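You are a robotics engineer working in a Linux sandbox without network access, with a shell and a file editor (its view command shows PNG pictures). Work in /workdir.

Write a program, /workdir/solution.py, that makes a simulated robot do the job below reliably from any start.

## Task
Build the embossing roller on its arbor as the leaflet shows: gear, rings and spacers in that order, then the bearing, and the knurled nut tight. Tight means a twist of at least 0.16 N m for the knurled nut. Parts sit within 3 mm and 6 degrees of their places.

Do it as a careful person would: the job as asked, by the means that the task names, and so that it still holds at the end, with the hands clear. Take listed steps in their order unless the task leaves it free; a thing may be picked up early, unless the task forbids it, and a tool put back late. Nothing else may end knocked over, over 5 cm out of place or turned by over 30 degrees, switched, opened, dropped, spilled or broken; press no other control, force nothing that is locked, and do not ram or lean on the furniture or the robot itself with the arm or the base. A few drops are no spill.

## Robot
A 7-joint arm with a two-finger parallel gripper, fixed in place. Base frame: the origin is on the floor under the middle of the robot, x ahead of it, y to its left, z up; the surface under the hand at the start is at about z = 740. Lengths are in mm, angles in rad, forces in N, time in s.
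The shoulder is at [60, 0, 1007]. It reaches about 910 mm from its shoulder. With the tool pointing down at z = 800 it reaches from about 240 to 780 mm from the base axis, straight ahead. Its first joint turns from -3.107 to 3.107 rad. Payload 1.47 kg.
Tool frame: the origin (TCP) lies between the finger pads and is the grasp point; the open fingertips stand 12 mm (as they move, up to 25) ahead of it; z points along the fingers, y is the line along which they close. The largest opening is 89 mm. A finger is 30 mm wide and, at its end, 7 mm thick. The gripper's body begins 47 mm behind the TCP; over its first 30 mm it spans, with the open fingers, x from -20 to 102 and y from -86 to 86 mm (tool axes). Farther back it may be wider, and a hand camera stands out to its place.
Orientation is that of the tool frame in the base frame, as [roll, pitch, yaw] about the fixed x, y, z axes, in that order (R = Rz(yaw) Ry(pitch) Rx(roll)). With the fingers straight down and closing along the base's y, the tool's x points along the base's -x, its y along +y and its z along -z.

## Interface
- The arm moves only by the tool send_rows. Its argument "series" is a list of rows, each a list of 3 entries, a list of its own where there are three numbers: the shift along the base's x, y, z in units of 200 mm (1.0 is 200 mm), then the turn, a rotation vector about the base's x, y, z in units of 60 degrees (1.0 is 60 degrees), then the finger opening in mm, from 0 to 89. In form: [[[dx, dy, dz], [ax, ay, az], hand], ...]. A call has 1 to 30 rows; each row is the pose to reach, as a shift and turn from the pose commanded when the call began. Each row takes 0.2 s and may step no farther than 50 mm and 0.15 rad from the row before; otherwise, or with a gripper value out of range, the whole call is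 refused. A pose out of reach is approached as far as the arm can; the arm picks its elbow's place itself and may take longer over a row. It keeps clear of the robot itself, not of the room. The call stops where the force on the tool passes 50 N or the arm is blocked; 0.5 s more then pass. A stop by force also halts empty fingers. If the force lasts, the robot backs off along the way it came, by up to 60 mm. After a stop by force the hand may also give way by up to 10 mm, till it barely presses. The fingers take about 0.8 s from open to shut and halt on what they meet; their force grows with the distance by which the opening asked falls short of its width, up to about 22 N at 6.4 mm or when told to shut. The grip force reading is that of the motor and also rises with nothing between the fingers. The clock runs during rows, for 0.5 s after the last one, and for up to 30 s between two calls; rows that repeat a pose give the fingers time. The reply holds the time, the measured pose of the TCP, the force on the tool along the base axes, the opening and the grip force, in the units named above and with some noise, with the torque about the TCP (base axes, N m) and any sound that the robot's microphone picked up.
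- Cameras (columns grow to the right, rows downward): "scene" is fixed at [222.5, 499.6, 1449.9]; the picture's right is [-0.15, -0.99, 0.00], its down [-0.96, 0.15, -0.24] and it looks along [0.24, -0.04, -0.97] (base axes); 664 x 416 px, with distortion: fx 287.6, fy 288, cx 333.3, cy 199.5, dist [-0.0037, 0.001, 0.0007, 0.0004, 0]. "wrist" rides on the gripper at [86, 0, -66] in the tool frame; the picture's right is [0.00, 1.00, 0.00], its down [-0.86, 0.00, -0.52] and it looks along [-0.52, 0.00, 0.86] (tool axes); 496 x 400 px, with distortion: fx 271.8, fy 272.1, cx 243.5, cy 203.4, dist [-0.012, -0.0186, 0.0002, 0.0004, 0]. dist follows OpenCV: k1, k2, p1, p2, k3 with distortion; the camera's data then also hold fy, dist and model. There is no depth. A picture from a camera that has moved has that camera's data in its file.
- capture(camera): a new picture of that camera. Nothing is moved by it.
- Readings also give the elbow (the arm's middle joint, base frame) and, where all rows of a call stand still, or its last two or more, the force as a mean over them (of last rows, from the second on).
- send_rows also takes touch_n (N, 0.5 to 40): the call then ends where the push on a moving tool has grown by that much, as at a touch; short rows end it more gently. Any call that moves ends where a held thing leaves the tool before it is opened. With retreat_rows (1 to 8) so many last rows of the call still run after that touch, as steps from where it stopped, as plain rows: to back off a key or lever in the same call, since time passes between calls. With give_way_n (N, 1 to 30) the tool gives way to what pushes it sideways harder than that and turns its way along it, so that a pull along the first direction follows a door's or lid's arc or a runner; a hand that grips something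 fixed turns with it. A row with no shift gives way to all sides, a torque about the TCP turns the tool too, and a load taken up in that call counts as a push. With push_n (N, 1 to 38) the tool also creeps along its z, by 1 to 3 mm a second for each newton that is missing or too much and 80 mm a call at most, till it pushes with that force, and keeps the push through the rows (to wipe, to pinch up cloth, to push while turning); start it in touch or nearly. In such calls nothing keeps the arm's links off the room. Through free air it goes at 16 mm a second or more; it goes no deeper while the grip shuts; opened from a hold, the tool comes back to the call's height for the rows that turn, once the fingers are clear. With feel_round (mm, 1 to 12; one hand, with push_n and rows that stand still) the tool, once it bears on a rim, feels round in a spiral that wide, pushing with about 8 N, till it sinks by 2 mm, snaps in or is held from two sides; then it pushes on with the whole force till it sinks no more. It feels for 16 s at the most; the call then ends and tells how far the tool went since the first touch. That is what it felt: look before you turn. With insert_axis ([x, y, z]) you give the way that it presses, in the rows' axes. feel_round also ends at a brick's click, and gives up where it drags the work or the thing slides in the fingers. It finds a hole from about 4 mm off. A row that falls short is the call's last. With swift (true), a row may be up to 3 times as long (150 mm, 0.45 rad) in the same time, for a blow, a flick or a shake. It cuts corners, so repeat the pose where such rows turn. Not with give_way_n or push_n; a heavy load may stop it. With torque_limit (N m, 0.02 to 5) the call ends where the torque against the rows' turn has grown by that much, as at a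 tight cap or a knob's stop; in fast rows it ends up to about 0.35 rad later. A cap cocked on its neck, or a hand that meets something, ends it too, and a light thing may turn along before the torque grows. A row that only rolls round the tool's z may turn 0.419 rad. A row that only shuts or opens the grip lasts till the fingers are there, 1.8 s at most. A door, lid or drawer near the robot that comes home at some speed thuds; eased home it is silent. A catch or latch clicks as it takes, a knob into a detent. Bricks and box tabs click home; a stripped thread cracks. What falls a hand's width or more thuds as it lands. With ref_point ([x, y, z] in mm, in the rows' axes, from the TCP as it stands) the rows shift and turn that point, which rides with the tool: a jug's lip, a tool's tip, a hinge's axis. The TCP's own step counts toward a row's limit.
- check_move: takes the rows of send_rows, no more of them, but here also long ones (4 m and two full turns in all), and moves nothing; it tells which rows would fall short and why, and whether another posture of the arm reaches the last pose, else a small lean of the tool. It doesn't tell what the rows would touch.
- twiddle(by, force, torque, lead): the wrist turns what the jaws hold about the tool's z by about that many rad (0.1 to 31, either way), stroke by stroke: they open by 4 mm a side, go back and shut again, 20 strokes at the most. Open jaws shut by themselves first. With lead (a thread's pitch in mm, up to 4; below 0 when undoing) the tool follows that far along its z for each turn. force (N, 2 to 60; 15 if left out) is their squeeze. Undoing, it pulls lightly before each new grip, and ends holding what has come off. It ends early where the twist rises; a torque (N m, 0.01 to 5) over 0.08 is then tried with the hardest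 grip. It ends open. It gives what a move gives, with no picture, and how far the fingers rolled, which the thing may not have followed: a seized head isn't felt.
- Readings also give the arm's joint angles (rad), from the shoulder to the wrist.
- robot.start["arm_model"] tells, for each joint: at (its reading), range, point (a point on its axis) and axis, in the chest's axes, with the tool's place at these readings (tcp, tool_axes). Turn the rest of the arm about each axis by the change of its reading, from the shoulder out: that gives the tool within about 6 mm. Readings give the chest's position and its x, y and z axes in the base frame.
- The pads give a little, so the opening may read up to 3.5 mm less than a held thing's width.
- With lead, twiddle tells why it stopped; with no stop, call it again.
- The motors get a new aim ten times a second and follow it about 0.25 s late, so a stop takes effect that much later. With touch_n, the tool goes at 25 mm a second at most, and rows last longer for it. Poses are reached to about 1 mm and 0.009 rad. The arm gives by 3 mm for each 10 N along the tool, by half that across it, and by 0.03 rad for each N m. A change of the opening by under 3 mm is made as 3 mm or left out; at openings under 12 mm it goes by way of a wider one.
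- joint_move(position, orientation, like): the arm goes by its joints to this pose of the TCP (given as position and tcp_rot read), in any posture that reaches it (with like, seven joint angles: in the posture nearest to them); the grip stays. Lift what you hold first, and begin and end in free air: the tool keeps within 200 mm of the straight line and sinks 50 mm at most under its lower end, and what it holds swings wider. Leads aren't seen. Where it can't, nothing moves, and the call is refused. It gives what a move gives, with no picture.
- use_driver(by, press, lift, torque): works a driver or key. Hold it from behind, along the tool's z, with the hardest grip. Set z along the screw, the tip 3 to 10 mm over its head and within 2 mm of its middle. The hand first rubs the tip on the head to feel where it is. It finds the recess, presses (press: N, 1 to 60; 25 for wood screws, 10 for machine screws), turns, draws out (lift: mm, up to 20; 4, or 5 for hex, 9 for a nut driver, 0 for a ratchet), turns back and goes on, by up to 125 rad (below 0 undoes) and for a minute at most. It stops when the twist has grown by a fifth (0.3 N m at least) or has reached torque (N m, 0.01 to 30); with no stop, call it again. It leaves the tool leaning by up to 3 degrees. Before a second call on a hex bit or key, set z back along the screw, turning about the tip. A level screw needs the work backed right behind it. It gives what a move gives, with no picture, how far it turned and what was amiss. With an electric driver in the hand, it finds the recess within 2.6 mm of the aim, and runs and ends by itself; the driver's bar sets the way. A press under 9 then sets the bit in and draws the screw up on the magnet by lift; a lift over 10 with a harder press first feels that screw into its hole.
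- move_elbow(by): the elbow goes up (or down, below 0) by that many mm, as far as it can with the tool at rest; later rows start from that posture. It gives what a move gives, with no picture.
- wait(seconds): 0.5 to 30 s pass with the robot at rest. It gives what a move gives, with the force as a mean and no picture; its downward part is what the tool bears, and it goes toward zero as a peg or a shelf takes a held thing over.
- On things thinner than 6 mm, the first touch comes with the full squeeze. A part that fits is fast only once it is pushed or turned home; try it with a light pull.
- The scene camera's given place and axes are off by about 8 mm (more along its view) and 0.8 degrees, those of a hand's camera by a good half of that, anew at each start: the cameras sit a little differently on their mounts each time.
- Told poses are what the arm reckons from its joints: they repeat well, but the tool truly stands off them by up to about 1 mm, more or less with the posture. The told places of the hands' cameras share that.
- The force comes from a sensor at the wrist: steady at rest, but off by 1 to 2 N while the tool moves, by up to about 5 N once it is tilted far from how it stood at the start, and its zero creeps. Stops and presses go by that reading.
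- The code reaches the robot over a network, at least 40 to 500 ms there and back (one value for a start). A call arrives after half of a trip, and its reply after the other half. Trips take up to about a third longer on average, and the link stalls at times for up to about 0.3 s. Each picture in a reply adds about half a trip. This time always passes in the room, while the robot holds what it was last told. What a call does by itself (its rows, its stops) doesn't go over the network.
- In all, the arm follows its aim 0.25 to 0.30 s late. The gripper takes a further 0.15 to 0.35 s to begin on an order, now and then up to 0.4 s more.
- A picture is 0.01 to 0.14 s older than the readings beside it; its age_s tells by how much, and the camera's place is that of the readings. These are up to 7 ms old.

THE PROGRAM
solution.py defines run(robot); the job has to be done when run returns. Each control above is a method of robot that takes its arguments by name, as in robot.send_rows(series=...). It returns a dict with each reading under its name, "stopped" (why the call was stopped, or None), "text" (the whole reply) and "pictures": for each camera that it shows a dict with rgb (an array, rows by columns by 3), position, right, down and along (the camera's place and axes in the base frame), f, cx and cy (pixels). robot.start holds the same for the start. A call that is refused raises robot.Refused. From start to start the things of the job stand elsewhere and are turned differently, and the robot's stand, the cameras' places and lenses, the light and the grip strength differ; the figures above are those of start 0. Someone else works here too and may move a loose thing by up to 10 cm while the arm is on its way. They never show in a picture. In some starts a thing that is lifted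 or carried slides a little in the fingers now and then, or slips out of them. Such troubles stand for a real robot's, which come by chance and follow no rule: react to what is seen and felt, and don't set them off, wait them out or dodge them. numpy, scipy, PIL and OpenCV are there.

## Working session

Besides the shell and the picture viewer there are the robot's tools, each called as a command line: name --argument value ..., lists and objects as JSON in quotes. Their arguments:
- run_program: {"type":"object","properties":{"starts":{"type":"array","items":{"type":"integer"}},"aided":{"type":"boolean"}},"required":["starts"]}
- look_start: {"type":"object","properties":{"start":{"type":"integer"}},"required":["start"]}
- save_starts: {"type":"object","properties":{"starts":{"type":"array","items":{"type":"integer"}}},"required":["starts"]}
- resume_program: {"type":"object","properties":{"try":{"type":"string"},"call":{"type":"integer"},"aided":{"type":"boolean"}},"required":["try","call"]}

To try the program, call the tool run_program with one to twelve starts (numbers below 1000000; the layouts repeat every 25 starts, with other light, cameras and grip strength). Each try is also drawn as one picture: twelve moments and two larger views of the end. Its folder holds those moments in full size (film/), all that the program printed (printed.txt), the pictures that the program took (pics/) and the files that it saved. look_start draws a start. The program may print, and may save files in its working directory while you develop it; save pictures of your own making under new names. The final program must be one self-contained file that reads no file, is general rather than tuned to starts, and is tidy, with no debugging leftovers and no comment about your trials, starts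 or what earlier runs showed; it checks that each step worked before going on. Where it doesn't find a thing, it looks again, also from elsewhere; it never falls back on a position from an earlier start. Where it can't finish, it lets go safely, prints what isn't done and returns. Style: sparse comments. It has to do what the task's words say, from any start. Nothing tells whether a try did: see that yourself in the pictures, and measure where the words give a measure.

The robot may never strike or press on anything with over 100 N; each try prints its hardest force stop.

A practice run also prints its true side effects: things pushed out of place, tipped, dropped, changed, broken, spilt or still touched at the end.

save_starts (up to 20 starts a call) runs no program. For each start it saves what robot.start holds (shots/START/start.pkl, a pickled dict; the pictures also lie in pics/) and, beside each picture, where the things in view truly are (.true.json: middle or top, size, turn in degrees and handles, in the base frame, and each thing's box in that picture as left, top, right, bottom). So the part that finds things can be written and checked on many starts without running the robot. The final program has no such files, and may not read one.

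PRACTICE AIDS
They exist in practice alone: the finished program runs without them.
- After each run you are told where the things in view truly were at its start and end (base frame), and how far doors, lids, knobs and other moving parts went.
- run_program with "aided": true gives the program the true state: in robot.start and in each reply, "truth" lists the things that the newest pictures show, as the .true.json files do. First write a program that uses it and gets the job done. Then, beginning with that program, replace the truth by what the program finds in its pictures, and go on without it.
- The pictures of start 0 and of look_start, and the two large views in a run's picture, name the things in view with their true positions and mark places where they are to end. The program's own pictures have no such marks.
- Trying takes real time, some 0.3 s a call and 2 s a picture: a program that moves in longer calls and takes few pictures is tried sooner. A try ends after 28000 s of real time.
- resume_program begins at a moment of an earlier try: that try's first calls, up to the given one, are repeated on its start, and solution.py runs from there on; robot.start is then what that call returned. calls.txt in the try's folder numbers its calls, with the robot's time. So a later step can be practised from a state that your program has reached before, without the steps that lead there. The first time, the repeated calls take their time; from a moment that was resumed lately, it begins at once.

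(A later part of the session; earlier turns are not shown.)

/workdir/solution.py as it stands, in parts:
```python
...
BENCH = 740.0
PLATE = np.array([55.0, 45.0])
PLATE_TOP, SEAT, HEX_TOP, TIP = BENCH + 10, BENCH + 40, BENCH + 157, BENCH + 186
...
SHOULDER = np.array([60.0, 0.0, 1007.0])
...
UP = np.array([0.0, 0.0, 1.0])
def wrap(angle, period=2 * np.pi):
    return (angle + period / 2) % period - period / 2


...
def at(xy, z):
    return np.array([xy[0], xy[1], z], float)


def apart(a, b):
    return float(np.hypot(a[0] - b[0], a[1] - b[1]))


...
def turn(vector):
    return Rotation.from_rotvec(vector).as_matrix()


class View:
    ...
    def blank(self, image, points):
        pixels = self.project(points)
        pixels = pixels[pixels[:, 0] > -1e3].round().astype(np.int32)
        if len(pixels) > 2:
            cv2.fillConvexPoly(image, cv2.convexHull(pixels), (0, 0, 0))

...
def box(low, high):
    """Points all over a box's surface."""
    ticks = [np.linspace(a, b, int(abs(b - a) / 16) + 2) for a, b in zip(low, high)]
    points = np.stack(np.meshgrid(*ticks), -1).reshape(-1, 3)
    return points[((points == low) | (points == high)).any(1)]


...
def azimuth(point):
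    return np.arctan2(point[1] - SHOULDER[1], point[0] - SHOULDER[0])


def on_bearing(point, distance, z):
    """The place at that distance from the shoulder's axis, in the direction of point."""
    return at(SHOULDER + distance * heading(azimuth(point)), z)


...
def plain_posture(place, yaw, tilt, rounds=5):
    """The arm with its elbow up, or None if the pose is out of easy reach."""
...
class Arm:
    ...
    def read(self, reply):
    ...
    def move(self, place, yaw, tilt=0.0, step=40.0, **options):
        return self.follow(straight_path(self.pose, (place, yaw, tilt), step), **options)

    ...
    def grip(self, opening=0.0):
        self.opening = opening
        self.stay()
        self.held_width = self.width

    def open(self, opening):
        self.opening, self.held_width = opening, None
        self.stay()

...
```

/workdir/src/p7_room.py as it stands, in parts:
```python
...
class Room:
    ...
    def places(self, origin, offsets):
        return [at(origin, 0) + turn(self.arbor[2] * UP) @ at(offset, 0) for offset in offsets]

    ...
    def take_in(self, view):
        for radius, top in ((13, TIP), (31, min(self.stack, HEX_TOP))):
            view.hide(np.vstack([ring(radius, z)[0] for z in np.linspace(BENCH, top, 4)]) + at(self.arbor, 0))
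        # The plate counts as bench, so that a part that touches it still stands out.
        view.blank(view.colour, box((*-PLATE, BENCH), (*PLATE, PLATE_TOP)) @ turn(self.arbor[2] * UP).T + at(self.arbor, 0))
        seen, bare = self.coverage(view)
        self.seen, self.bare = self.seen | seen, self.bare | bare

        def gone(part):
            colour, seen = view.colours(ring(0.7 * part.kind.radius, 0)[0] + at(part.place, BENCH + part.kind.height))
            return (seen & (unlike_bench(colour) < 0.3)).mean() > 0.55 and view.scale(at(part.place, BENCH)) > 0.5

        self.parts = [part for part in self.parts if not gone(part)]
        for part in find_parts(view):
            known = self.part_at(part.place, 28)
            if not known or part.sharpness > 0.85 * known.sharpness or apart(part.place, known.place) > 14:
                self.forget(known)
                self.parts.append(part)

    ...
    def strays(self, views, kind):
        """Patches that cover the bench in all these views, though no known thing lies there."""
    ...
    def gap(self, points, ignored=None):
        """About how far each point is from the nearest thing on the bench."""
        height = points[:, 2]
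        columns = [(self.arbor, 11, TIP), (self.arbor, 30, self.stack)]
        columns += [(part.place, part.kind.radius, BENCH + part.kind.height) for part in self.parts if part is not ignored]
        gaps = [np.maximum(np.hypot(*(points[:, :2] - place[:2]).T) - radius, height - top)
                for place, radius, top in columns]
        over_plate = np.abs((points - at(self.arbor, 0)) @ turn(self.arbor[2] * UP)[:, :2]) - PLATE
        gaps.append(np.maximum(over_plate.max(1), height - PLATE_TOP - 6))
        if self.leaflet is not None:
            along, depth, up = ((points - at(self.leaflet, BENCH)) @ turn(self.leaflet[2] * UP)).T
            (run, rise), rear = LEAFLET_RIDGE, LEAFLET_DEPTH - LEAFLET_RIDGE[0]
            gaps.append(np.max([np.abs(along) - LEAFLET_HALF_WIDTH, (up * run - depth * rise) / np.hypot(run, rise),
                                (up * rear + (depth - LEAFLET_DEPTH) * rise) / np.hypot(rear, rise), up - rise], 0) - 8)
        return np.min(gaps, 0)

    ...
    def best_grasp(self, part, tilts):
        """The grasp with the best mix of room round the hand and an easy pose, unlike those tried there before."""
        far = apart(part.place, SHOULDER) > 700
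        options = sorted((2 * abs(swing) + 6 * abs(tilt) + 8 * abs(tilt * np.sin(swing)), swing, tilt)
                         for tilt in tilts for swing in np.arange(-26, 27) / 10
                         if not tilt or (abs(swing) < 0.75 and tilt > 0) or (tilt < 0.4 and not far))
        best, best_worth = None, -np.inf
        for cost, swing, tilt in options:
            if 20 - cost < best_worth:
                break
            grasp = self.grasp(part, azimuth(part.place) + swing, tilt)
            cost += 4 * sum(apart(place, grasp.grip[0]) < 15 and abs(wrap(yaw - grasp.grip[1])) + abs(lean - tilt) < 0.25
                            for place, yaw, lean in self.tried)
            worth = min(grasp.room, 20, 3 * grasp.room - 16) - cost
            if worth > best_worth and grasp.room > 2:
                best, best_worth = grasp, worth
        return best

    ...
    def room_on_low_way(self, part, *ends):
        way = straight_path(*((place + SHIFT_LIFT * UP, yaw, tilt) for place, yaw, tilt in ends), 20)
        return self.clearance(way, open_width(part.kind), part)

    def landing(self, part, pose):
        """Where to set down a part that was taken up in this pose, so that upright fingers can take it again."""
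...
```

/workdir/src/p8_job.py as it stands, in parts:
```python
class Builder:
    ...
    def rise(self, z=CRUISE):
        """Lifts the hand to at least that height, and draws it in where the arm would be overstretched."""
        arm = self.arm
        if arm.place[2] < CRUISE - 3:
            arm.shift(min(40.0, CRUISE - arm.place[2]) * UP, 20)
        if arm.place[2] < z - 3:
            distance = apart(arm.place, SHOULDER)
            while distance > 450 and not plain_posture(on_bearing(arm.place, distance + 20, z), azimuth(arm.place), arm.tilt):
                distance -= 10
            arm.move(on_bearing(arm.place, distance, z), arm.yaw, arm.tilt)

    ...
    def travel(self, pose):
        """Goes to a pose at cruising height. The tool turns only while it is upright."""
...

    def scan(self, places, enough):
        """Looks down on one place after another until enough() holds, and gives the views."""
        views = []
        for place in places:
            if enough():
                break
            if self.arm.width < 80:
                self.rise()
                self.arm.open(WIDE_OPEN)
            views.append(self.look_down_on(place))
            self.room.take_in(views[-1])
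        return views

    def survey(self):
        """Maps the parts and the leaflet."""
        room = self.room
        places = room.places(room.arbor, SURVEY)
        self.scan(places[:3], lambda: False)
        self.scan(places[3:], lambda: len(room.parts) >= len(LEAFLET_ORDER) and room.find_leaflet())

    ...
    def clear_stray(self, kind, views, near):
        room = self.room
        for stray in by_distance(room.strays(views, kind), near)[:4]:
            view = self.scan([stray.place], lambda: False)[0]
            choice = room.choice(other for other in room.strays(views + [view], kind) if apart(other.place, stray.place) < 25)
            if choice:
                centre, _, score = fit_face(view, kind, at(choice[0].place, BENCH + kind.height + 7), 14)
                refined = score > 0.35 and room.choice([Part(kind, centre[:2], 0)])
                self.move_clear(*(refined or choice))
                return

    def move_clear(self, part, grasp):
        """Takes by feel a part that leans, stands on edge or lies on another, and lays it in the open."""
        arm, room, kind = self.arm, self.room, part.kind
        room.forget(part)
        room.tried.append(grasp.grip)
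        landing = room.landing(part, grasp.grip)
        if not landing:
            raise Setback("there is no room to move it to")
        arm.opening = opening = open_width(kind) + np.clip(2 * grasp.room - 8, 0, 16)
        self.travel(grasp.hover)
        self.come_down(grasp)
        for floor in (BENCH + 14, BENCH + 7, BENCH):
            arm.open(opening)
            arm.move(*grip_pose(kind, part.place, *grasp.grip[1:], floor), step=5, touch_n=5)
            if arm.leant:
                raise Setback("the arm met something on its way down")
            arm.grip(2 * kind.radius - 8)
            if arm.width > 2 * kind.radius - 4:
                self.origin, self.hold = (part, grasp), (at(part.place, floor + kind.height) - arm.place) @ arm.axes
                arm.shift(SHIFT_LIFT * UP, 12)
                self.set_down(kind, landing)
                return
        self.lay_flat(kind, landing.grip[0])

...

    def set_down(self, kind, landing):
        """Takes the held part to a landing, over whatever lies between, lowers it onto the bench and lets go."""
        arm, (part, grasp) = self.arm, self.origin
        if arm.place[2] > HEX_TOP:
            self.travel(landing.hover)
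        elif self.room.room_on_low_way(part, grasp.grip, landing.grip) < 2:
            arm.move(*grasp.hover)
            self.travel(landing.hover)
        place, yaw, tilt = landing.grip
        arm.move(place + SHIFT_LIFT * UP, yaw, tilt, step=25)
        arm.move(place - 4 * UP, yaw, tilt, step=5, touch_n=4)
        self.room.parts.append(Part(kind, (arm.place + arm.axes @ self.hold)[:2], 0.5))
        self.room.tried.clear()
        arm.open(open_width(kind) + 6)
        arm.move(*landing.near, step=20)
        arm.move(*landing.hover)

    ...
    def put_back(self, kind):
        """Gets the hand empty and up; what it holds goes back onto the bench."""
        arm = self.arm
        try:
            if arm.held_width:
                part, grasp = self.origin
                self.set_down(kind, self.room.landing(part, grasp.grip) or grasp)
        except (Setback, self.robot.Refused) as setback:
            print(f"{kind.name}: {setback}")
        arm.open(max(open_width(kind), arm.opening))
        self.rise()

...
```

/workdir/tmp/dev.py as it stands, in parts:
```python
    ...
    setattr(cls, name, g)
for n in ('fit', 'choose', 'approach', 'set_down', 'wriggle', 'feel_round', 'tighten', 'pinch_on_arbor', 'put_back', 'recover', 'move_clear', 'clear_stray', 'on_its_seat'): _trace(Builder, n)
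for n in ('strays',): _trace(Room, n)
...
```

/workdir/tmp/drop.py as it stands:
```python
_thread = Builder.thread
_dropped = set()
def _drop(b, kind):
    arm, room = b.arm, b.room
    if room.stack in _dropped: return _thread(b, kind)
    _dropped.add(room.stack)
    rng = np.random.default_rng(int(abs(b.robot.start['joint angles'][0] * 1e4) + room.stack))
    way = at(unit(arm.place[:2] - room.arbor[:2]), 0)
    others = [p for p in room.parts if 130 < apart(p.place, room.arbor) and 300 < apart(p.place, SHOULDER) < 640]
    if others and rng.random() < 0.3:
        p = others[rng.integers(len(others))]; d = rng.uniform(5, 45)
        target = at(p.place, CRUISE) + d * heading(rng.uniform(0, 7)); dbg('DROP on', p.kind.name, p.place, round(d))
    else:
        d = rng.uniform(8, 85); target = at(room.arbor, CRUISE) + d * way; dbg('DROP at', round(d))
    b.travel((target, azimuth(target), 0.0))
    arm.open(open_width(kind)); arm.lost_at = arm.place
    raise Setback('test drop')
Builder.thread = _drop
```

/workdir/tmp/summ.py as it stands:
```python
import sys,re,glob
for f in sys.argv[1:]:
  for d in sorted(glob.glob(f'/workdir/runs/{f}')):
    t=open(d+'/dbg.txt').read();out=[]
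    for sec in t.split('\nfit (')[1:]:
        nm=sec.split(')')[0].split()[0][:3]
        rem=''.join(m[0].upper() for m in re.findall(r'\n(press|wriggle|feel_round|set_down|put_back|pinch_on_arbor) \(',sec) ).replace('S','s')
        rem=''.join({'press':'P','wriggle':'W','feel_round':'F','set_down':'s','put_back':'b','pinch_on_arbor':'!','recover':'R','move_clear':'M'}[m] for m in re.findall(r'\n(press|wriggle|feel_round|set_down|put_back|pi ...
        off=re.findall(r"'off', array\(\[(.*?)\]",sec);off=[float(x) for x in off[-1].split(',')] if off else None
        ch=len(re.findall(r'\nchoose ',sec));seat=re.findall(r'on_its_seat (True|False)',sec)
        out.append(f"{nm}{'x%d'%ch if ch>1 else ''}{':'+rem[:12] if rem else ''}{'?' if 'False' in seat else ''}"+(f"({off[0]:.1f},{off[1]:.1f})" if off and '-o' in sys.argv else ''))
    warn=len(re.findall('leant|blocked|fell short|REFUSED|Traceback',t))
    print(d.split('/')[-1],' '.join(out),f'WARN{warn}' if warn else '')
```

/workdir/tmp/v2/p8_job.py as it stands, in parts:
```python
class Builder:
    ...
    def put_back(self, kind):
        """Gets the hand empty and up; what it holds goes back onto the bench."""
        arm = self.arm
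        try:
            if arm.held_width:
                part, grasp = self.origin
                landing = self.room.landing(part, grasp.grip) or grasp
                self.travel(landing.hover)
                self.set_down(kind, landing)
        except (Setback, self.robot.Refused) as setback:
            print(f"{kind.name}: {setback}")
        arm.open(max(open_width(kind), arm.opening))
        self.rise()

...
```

```bash
cd /workdir && python - <<'E'
def sub(f,a,b,n=1):
    t=open(f).read();assert t.count(a)==n,(f,a,t.count(a));open(f,'w').write(t.replace(a,b))
f='src/p8_job.py'
sub(f,'''                self.set_down(kind, landing)
                return
''','''                self.relocate(kind, landing)
                return
''')
sub(f,'''                return
            self.set_down(kind, landing)
''','''                return
            self.relocate(kind, landing)
''')
sub(f,'''    def set_down(self, kind, landing):
        """Takes the held part to a landing, over whatever lies between, lowers it onto the bench and lets go."""
        arm, (part, grasp) = self.arm, self.origin
        if arm.place[2] > HEX_TOP:
            self.travel(landing.hover)
        elif self.room.room_on_low_way(part, grasp.grip, landing.grip) < 2:
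            arm.move(*grasp.hover)
            self.travel(landing.hover)
''','''    def relocate(self, kind, landing):
        """Takes the part just lifted to a landing, over whatever lies between."""
        part, grasp = self.origin
        if self.room.room_on_low_way(part, grasp.grip, landing.grip) < 2:
            self.arm.move(*grasp.hover)
            self.travel(landing.hover)
        self.set_down(kind, landing)

    def set_down(self, kind, landing):
        """Lowers the held part onto the bench and lets go."""
        arm = self.arm
''')
sub(f,'''                self.set_down(kind, self.room.landing(part, grasp.grip) or grasp)
''','''                landing = self.room.landing(part, grasp.grip) or grasp
                self.travel(landing.hover)
                self.set_down(kind, landing)
''')
sub(f,'''            distance = apart(arm.place, SHOULDER)
            while distance > 450 and not plain_posture(on_bearing(arm.place, distance + 20, z), azimuth(arm.place), arm.tilt):
''','''            distance, bearing = apart(arm.place, SHOULDER), azimuth(arm.place)
            while distance > 450 and not plain_posture(on_bearing(arm.place, distance + 20, z), bearing, arm.tilt):
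''')
sub(f,'''            view = self.scan([stray.place], lambda: False)[0]
            choice = room.choice(other for other in room.strays(views + [view], kind) if apart(other.place, stray.place) < 25)
''','''            view = self.scan([stray.place])[0]
            still_there = room.strays(views + [view], kind)
            choice = room.choice(other for other in still_there if apart(other.place, stray.place) < 25)
''')
sub(f,'def scan(self, places, enough):','def scan(self, places, enough=lambda: False):')
sub(f,'self.scan(places[:3], lambda: False)','self.scan(places[:3])')
f='src/p7_room.py'
sub(f,'''        view.blank(view.colour, box((*-PLATE, BENCH), (*PLATE, PLATE_TOP)) @ turn(self.arbor[2] * UP).T + at(self.arbor, 0))
''','''        plate = box((*-PLATE, BENCH), (*PLATE, PLATE_TOP)) @ turn(self.arbor[2] * UP).T + at(self.arbor, 0)
        view.blank(view.colour, plate)
''')
sub(f,'''        columns += [(part.place, part.kind.radius, BENCH + part.kind.height) for part in self.parts if part is not ignored]
''','''        columns += [(part.place, part.kind.radius, BENCH + part.kind.height)
                    for part in self.parts if part is not ignored]
''')
sub(f,'''            cost += 4 * sum(apart(place, grasp.grip[0]) < 15 and abs(wrap(yaw - grasp.grip[1])) + abs(lean - tilt) < 0.25
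                            for place, yaw, lean in self.tried)
''','''            cost += 4 * sum(abs(wrap(yaw - grasp.grip[1])) + abs(lean - tilt) < 0.25
                            for place, yaw, lean in self.tried if apart(place, grasp.grip[0]) < 15)
''')
E
awk 'length>120{print FILENAME":"FNR": "$0}' src/p*.py
sed -i "s/'set_down', 'wriggle'/'set_down', 'lay_flat', 'wriggle'/" tmp/dev.py
cat src/p*.py tmp/dev.py tmp/drop.py > solution.py; python -c "import ast;ast.parse(open('solution.py').read())"
```

```text
(no output)
```

run_program --starts '[9,18,8,5,13,22]' --aided true

```text
start 9: the program ran to its end; ended at 776 s after 551 calls; force stops 0; side effects: emb black a on the floor; emb dot a was dropped, not set down; emb wave a was dropped, not set down; emb quilt a was dropped, not set down; picture: runs/016_start9/film.png
truly, at the start (base frame, mm): drive gear middle [435.0, 36.0, 746.0], turned -137.0 degrees; brass dot ring middle [319.0, 386.0, 747.0], turned 162.0 degrees; black spacer middle [509.0, -150.0, 744.0], turned -117.0 degrees; steel quilting ring middle [612.0, 214.0, 747.0], turned 59.0 degrees; red spacer middle [512.0, 384.0, 744.0], turned -9.0 degrees; blued wave ring middle [414.0, 583.0, 747.0], turned 109.0 degrees; red spacer middle [612.0, 107.0, 744.0], turned 8.0 degrees; steel quilting ring middle [622.0, 350.0, 747.0], turned -86.0 degrees; black spacer middle [401.0, 389.0, 744.0], turned 125.0 degrees; brass dot ring middle [610.0, -12.0, 747.0], turned 162.0 degrees; ball bearing middle [437.0, 138.0, 745.0], turned 50.0 degrees; knurled nut middle [427.0, -59.0, 747.0], turned -73.0 degrees
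truly, at the end (base frame, mm): drive gear middle [510.0, 250.0, 786.0], turned 150.0 degrees; brass dot ring middle [510.0, 250.0, 799.0], turned 30.0 degrees; blued wave ring middle [510.0, 250.0, 845.0], turned 30.0 degrees; steel quilting ring middle [510.0, 250.0, 822.0], turned 150.0 degrees; brass dot ring middle [610.0, -12.0, 747.0], turned 162.0 degrees; ball bearing middle [377.0, 163.0, 745.0], turned 16.0 degrees; knurled nut middle [427.0, -60.0, 747.0], turned -73.0 degrees
drive gear: test drop
brass dot ring: test drop
black spacer: test drop
steel quilting ring: test drop
red spacer: test drop
blued wave ring: test drop
red spacer: test drop
steel quilting ring: test drop
black spacer: test drop
black spacer: it was not found lying free within reach
black spacer: it was not found lying free within reach
black spacer: it was not found lying free within reach
black spacer: it was not found lying free within reach
Stopped, as a part did not get onto its seat. Not fitted: black spacer, brass dot ring, ball bearing, knurled nut.

start 18: the program ran to its end; ended at 924 s after 531 calls; force stops 0; side effects: emb wave a on the floor; emb dot a was dropped, not set down; emb quilt b was dropped, not set down; emb wave a was dropped, not set down; picture: runs/016_start18/film.png
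truly, at the start (base frame, mm): drive gear middle [404.0, 147.0, 746.0], turned -162.0 degrees; brass dot ring middle [430.0, 275.0, 747.0], turned -59.0 degrees; black spacer middle [544.0, -18.0, 744.0], turned 29.0 degrees; steel quilting ring middle [642.0, -82.0, 747.0], turned -98.0 degrees; red spacer middle [525.0, 75.0, 744.0], turned -71.0 degrees; blued wave ring middle [328.0, 346.0, 747.0], turned -104.0 degrees; red spacer middle [318.0, -32.0, 744.0], turned 53.0 degrees; steel quilting ring middle [595.0, 431.0, 747.0], turned -86.0 degrees; black spacer middle [601.0, 240.0, 744.0], turned -172.0 degrees; brass dot ring middle [581.0, 154.0, 747.0], turned 83.0 degrees; ball bearing middle [346.0, 547.0, 745.0], turned 55.0 degrees; knurled nut middle [472.0, 378.0, 747.0], turned -51.0 degrees
truly, at the end (base frame, mm): drive gear middle [510.0, 250.0, 786.0], turned -150.0 degrees; brass dot ring middle [510.0, 250.0, 799.0], turned -31.0 degrees; steel quilting ring middle [510.0, 250.0, 822.0], turned -90.0 degrees; red spacer middle [516.0, 186.0, 762.0], turned 3.0 degrees; blued wave ring middle [-201.0, -82.0, 38.0], turned 172.0 degrees; red spacer middle [510.0, 250.0, 833.0], turned 90.0 degrees; steel quilting ring middle [443.0, 453.0, 747.0], turned -77.0 degrees; brass dot ring middle [581.0, 154.0, 747.0], turned 83.0 degrees; ball bearing middle [346.0, 547.0, 745.0], turned 55.0 degrees; knurled nut middle [472.0, 378.0, 747.0], turned -51.0 degrees; leaflet middle [802.0, 461.0, 873.0], turned -103.0 degrees
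drive gear: test drop
brass dot ring: test drop
black spacer: test drop
black spacer: it has slid in the fingers
black spacer: it slipped out of the fingers
steel quilting ring: test drop
red spacer: test drop
blued wave ring: test drop
blued wave ring: it was not found lying free within reach
blued wave ring: it was not found lying free within reach
blued wave ring: it was not found lying free within reach
blued wave ring: it was not found lying free within reach
Stopped, as a part did not get onto its seat. Not fitted: blued wave ring, red spacer, steel quilting ring, black spacer, brass dot ring, ball bearing, knurled nut.

start 8: the program ran to its end; ended at 622 s after 428 calls; force stops 0; side effects: emb wave a on the floor; emb quilt a was dropped, not set down; emb wave a was dropped, not set down; emb dot b was dropped, not set down; picture: runs/016_start8/film.png
truly, at the start (base frame, mm): drive gear middle [462.0, 436.0, 746.0], turned 32.0 degrees; brass dot ring middle [556.0, 549.0, 747.0], turned 82.0 degrees; black spacer middle [518.0, 129.0, 744.0], turned -88.0 degrees; steel quilting ring middle [506.0, 225.0, 747.0], turned 44.0 degrees; red spacer middle [491.0, 708.0, 744.0], turned 101.0 degrees; blued wave ring middle [421.0, 584.0, 747.0], turned 47.0 degrees; red spacer middle [385.0, 46.0, 744.0], turned 9.0 degrees; steel quilting ring middle [659.0, 499.0, 747.0], turned 60.0 degrees; black spacer middle [674.0, 335.0, 744.0], turned 76.0 degrees; brass dot ring middle [661.0, 198.0, 747.0], turned 70.0 degrees; ball bearing middle [386.0, 357.0, 745.0], turned -43.0 degrees; knurled nut middle [605.0, -67.0, 747.0], turned -24.0 degrees
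truly, at the end (base frame, mm): drive gear middle [560.0, 350.0, 786.0], turned -30.0 degrees; brass dot ring middle [556.0, 549.0, 747.0], turned 82.0 degrees; black spacer middle [518.0, 129.0, 744.0], turned -88.0 degrees; steel quilting ring middle [560.0, 350.0, 822.0], turned 149.0 degrees; red spacer middle [560.0, 350.0, 833.0], turned 90.0 degrees; steel quilting ring middle [659.0, 499.0, 747.0], turned 60.0 degrees; brass dot ring middle [560.0, 350.0, 799.0], turned 90.0 degrees; ball bearing middle [378.0, 353.0, 745.0], turned -34.0 degrees; knurled nut middle [604.0, -67.0, 747.0], turned -25.0 degrees
drive gear: test drop
brass dot ring: test drop
black spacer: test drop
steel quilting ring: test drop
red spacer: test drop
blued wave ring: test drop
blued wave ring: it was not found lying free within reach
blued wave ring: it was not found lying free within reach
blued wave ring: it was not found lying free within reach
blued wave ring: it was not found lying free within reach
Stopped, as a part did not get onto its seat. Not fitted: blued wave ring, red spacer, steel quilting ring, black spacer, brass dot ring, ball bearing, knurled nut.

start 5: the program ran to its end; ended at 967 s after 587 calls; force stops 0; side effects: emb quilt b on the floor; emb wave a was dropped, not set down; emb quilt b was dropped, not set down; emb dot a was dropped, not set down; picture: runs/016_start5/film.png
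truly, at the start (base frame, mm): drive gear middle [632.0, 13.0, 746.0], turned 103.0 degrees; brass dot ring middle [348.0, 462.0, 747.0], turned 43.0 degrees; black spacer middle [378.0, 376.0, 744.0], turned -141.0 degrees; steel quilting ring middle [348.0, -36.0, 747.0], turned 126.0 degrees; red spacer middle [356.0, 257.0, 744.0], turned -171.0 degrees; blued wave ring middle [515.0, 491.0, 747.0], turned -164.0 degrees; red spacer middle [482.0, 96.0, 744.0], turned 10.0 degrees; steel quilting ring middle [509.0, 397.0, 747.0], turned 54.0 degrees; black spacer middle [479.0, 619.0, 744.0], turned 91.0 degrees; brass dot ring middle [231.0, 199.0, 747.0], turned 20.0 degrees; ball bearing middle [608.0, 222.0, 745.0], turned -135.0 degrees; knurled nut middle [439.0, 194.0, 747.0], turned -3.0 degrees
truly, at the end (base frame, mm): drive gear middle [460.0, 300.0, 786.0], turned 90.0 degrees; brass dot ring middle [460.0, 300.0, 799.0], turned 150.0 degrees; steel quilting ring middle [460.0, 300.0, 822.0], turned 151.0 degrees; blued wave ring middle [460.0, 300.0, 845.0], turned -153.0 degrees; red spacer middle [460.0, 300.0, 856.0], turned -30.0 degrees; steel quilting ring middle [31.0, 1340.0, 28.0], turned -72.0 degrees; black spacer middle [479.0, 619.0, 744.0], turned 91.0 degrees; brass dot ring middle [231.0, 199.0, 747.0], turned 20.0 degrees; ball bearing middle [608.0, 222.0, 745.0], turned -135.0 degrees; knurled nut middle [439.0, 194.0, 747.0], turned -3.0 degrees
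drive gear: test drop
drive gear: it was not found lying free within reach
brass dot ring: test drop
black spacer: test drop
steel quilting ring: test drop
steel quilting ring: it has slid in the fingers
steel quilting ring: it has slid in the fingers
red spacer: test drop
blued wave ring: test drop
red spacer: test drop
steel quilting ring: it was not found lying free within reach
steel quilting ring: it was not found lying free within reach
steel quilting ring: it was not found lying free within reach
steel quilting ring: it was not found lying free within reach
Stopped, as a part did not get onto its seat. Not fitted: steel quilting ring, black spacer, brass dot ring, ball bearing, knurled nut.

start 13: the program ran to its end; ended at 803 s after 533 calls; force stops 0; side effects: emb dot b was dropped, not set down; emb quilt a was dropped, not set down; emb wave a was dropped, not set down; picture: runs/016_start13/film.png
truly, at the start (base frame, mm): drive gear middle [283.0, -218.0, 746.0], turned 34.0 degrees; brass dot ring middle [441.0, -293.0, 747.0], turned -140.0 degrees; black spacer middle [64.0, -522.0, 744.0], turned -116.0 degrees; steel quilting ring middle [133.0, -626.0, 747.0], turned 152.0 degrees; red spacer middle [342.0, -303.0, 744.0], turned -7.0 degrees; blued wave ring middle [757.0, -322.0, 747.0], turned 24.0 degrees; red spacer middle [182.0, -481.0, 744.0], turned -20.0 degrees; steel quilting ring middle [499.0, -432.0, 747.0], turned 138.0 degrees; black spacer middle [210.0, -376.0, 744.0], turned -178.0 degrees; brass dot ring middle [381.0, -548.0, 747.0], turned -40.0 degrees; ball bearing middle [571.0, -352.0, 745.0], turned 66.0 degrees; knurled nut middle [94.0, -287.0, 747.0], turned -99.0 degrees
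truly, at the end (base frame, mm): drive gear middle [350.0, -410.0, 786.0], turned 120.0 degrees; brass dot ring middle [441.0, -293.0, 747.0], turned -140.0 degrees; black spacer middle [64.0, -522.0, 744.0], turned -116.0 degrees; steel quilting ring middle [350.0, -410.0, 822.0], turned 120.0 degrees; blued wave ring middle [350.0, -410.0, 845.0], turned 1.0 degrees; red spacer middle [552.0, -306.0, 762.0], turned -13.0 degrees; steel quilting ring middle [499.0, -432.0, 747.0], turned 138.0 degrees; brass dot ring middle [350.0, -410.0, 799.0], turned 61.0 degrees; ball bearing middle [554.0, -286.0, 745.0], turned 77.0 degrees; knurled nut middle [94.0, -287.0, 747.0], turned -99.0 degrees; leaflet middle [695.0, -651.0, 873.0], turned 176.0 degrees
drive gear: test drop
brass dot ring: test drop
black spacer: test drop
steel quilting ring: test drop
red spacer: test drop
blued wave ring: test drop
blued wave ring: it slipped out of the fingers
red spacer: test drop
red spacer: it was not found lying free within reach
red spacer: it was not found lying free within reach
red spacer: it was not found lying free within reach
red spacer: it was not found lying free within reach
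Stopped, as a part did not get onto its seat. Not fitted: red spacer, steel quilting ring, black spacer, brass dot ring, ball bearing, knurled nut.

start 22: the program ran to its end; ended at 894 s after 612 calls; force stops 0; side effects: none; picture: runs/016_start22/film.png
truly, at the start (base frame, mm): drive gear middle [489.0, 175.0, 746.0], turned -143.0 degrees; brass dot ring middle [283.0, 453.0, 747.0], turned -60.0 degrees; black spacer middle [448.0, 38.0, 744.0], turned 68.0 degrees; steel quilting ring middle [705.0, 172.0, 747.0], turned -33.0 degrees; red spacer middle [279.0, 537.0, 744.0], turned -147.0 degrees; blued wave ring middle [335.0, 663.0, 747.0], turned 64.0 degrees; red spacer middle [581.0, 42.0, 744.0], turned 145.0 degrees; steel quilting ring middle [628.0, 391.0, 747.0], turned -70.0 degrees; black spacer middle [527.0, 446.0, 744.0], turned -89.0 degrees; brass dot ring middle [362.0, 174.0, 747.0], turned -104.0 degrees; ball bearing middle [449.0, 623.0, 745.0], turned -166.0 degrees; knurled nut middle [422.0, 458.0, 747.0], turned -102.0 degrees
truly, at the end (base frame, mm): brass dot ring middle [283.0, 453.0, 747.0], turned -60.0 degrees; blued wave ring middle [460.0, 350.0, 845.0], turned 30.0 degrees; red spacer middle [460.0, 350.0, 856.0], turned -150.0 degrees; steel quilting ring middle [567.0, 358.0, 768.0], turned -92.0 degrees; black spacer middle [288.0, 538.0, 762.0], turned -116.0 degrees; knurled nut middle [422.0, 458.0, 747.0], turned -102.0 degrees
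drive gear: test drop
brass dot ring: it slipped out of the fingers
brass dot ring: it has slid in the fingers
black spacer: it slipped out of the fingers
black spacer: test drop
steel quilting ring: test drop
steel quilting ring: it has slid in the fingers
steel quilting ring: it has slid in the fingers
red spacer: test drop
red spacer: it has slid in the fingers
blued wave ring: test drop
blued wave ring: a finger came down on something
red spacer: test drop
steel quilting ring: it was not found lying free within reach
steel quilting ring: it was not found lying free within reach
steel quilting ring: it was not found lying free within reach
steel quilting ring: it was not found lying free within reach
Stopped, as a part did not get onto its seat. Not fitted: steel quilting ring, black spacer, brass dot ring, ball bearing, knurled nut.
```

```bash
cd /workdir && python tmp/summ.py '016_*' && for s in 9 18 8 5 13 22; do echo == $s; grep -E 'ODD|DROP|^!!|^move_clear|^lay_flat|-> strays' runs/016_start$s/dbg.txt | grep -v -E 'tilt 1[78].$|test drop' | uniq | cut -c1-100 | tail -n 19; done
```

```text
016_start13 drix2:b!RW? brax2:b!RW? blax5:bRMs stex2:b!RW? redx3:b!Rs? blux4:sbRbRW redx9:bRMsbbbb WARN4
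016_start18 drix5:bRMs brax6:bRMs blax3:b!RbR? stex2:bRW redx3:bRMsW blux5:b!RMbMbbb? WARN4
016_start22 drix3:b!R? brax3:bRbs blax3:bRbRWF stex4:bRbsbsW redx3:bRbsW blux6:sbRbMs redx5:bRMs stex5:bbbb WARN4
016_start5 drix6:bRMsMbW brax2:bR blax2:b!R? stex4:bRbsbs redx2:b!R? blux5:bRMs redx2:b!RW? stex5:bbbb WARN5
016_start8 drix2:bR brax5:bRMs blax3:bRsW stex2:bRW redx6:bRMsW blux5:b!Rbbbb? WARN4
016_start9 drix2:bRW brax2:b!R? blax2:bR stex3:bRW redx5:bRMs blux2:bRW redx2:bRW stex5:Msb!RW? blax7:bRbbbb WARN4
== 9
DROP on knurled nut [426.63 -59.68] 35
  ODD steel quilting ring [451.0, -92.0, 755.0] tilt 17
DROP on red spacer [611.07 106.95] 20
  ODD red spacer [619.0, 131.0, 752.0] tilt 20
move_clear (red spacer@[617.  133.4]/0.90 G([617. 133. 766.] sw0.30 tilt0 room33))
DROP at 65
DROP at 72
move_clear (steel quilting ring@[449.7 -93.6]/0.90 G([450. -94. 764.] sw-1.00 tilt0 room17))
DROP at 36
DROP on ball bearing [375.96 164.39] 28
 -> strays () 
!! black spacer: it was not found lying free within reach
 -> strays () 
!! black spacer: it was not found lying free within reach
 -> strays (black spacer@[923.3 373.8]/0.00) 
!! black spacer: it was not found lying free within reach
 -> strays () 
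!! black spacer: it was not found lying free within reach
!! Stopped, as a part did not get onto its seat. Not fitted: black spacer, brass dot ring, ball bear
== 18
  ODD blued wave ring [-201.0, -2.0, 37.0] tilt 91
  ODD blued wave ring [-202.0, -15.0, 38.0] tilt 91
  ODD blued wave ring [-203.0, -30.0, 38.0] tilt 91
  ODD blued wave ring [-202.0, -41.0, 38.0] tilt 90
  ODD blued wave ring [-202.0, -54.0, 38.0] tilt 89
  ODD blued wave ring [-201.0, -66.0, 38.0] tilt 90
  ODD blued wave ring [-201.0, -82.0, 38.0] tilt 88
 -> strays (blued wave ring@[514.4 183.4]/0.00 blued wave ring@[899.1 337.2]/0.00) 
!! blued wave ring: it was not found lying free within reach
 -> strays (blued wave ring@[515.2 182.1]/0.00 blued wave ring@[898.3 336.8]/0.00) 
move_clear (blued wave ring@[515.2 182.1]/0.00 G([515. 181. 769.] sw-1.90 tilt-0.5 room2))
lay_flat (blued wave ring [498.44  99.12 768.6 ])
!! blued wave ring: it was not found lying free within reach
  ODD red spacer [516.0, 186.0, 762.0] tilt 90
 -> strays (blued wave ring@[520.4 182.9]/0.00 blued wave ring@[897.7 334.4]/0.00) 
!! blued wave ring: it was not found lying free within reach
 -> strays (blued wave ring@[519.7 183.3]/0.00 blued wave ring@[899.2 335.5]/0.00) 
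!! blued wave ring: it was not found lying free within reach
!! Stopped, as a part did not get onto its seat. Not fitted: blued wave ring, red spacer, steel quil
== 8
move_clear (red spacer@[621.6 -96.7]/0.91 G([622. -97. 766.] sw-0.90 tilt0 room15))
DROP at 10
  ODD blued wave ring [-354.0, 2876.0, 29.0] tilt 90
  ODD blued wave ring [-212.0, 5348.0, 28.0] tilt 90
  ODD blued wave ring [47.0, 9824.0, 28.0] tilt 90
  ODD blued wave ring [469.0, 17138.0, 28.0] tilt 90
  ODD blued wave ring [501.0, 17689.0, 28.0] tilt 90
  ODD blued wave ring [518.0, 17991.0, 28.0] tilt 90
  ODD blued wave ring [532.0, 18234.0, 28.0] tilt 90
  ODD blued wave ring [537.0, 18319.0, 28.0] tilt 90
 -> strays () 
!! blued wave ring: it was not found lying free within reach
 -> strays () 
!! blued wave ring: it was not found lying free within reach
 -> strays () 
!! blued wave ring: it was not found lying free within reach
 -> strays () 
!! blued wave ring: it was not found lying free within reach
!! Stopped, as a part did not get onto its seat. Not fitted: blued wave ring, red spacer, steel quil
== 5
  ODD steel quilting ring [33.0, 1334.0, 28.0] tilt 90
  ODD steel quilting ring [31.0, 1340.0, 28.0] tilt 90
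 -> strays (steel quilting ring@[310.3  59.4]/0.00) 
 -> strays () 
!! steel quilting ring: it has slid in the fingers
DROP at 30
DROP on red spacer [463.63  65.91] 27
  ODD blued wave ring [457.0, 101.0, 753.0] tilt 13
move_clear (blued wave ring@[456.7  99.4]/0.91 G([457.  99. 764.] sw-1.60 tilt0 room17))
DROP at 29
 -> strays () 
!! steel quilting ring: it was not found lying free within reach
 -> strays () 
!! steel quilting ring: it was not found lying free within reach
 -> strays () 
!! steel quilting ring: it was not found lying free within reach
 -> strays () 
!! steel quilting ring: it was not found lying free within reach
!! Stopped, as a part did not get onto its seat. Not fitted: steel quilting ring, black spacer, bras
== 13
  ODD black spacer [275.0, -396.0, 751.0] tilt 17
move_clear (black spacer@[ 275.3 -394.7]/0.93 G([ 275. -395.  766.] sw-2.10 tilt0 room3))
DROP at 39
DROP at 42
DROP on red spacer [ 181.35 -480.88] 43
!! blued wave ring: it slipped out of the fingers
DROP on ball bearing [ 571.14 -352.16] 25
  ODD red spacer [561.0, -368.0, 752.0] tilt 22
move_clear (red spacer@[ 559.6 -366.3]/0.93 G([ 560. -366.  766.] sw0.30 tilt0 room20))
  ODD red spacer [552.0, -306.0, 762.0] tilt 90
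 -> strays () 
!! red spacer: it was not found lying free within reach
 -> strays (red spacer@[ 571.8 -766.4]/0.00) 
!! red spacer: it was not found lying free within reach
 -> strays () 
!! red spacer: it was not found lying free within reach
 -> strays (red spacer@[ 574.6 -782.9]/0.00) 
!! red spacer: it was not found lying free within reach
!! Stopped, as a part did not get onto its seat. Not fitted: red spacer, steel quilting ring, black 
== 22
DROP at 83
!! red spacer: it has slid in the fingers
  ODD black spacer [288.0, 538.0, 762.0] tilt 90
DROP on red spacer [579.33  43.49] 21
  ODD blued wave ring [589.0, 21.0, 755.0] tilt 17
!! blued wave ring: a finger came down on something
move_clear (blued wave ring@[583.8  19.3]/1.46 G([584.  19. 764.] sw0.30 tilt0 room196))
DROP at 71
  ODD red spacer [488.0, 275.0, 751.0] tilt 17
move_clear (red spacer@[486.2 276.6]/0.98 G([486. 277. 768.] sw-1.80 tilt-0.2 room3))
 -> strays () 
!! steel quilting ring: it was not found lying free within reach
 -> strays () 
!! steel quilting ring: it was not found lying free within reach
 -> strays () 
!! steel quilting ring: it was not found lying free within reach
 -> strays () 
!! steel quilting ring: it was not found lying free within reach
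!! Stopped, as a part did not get onto its seat. Not fitted: steel quilting ring, black spacer, bras
```

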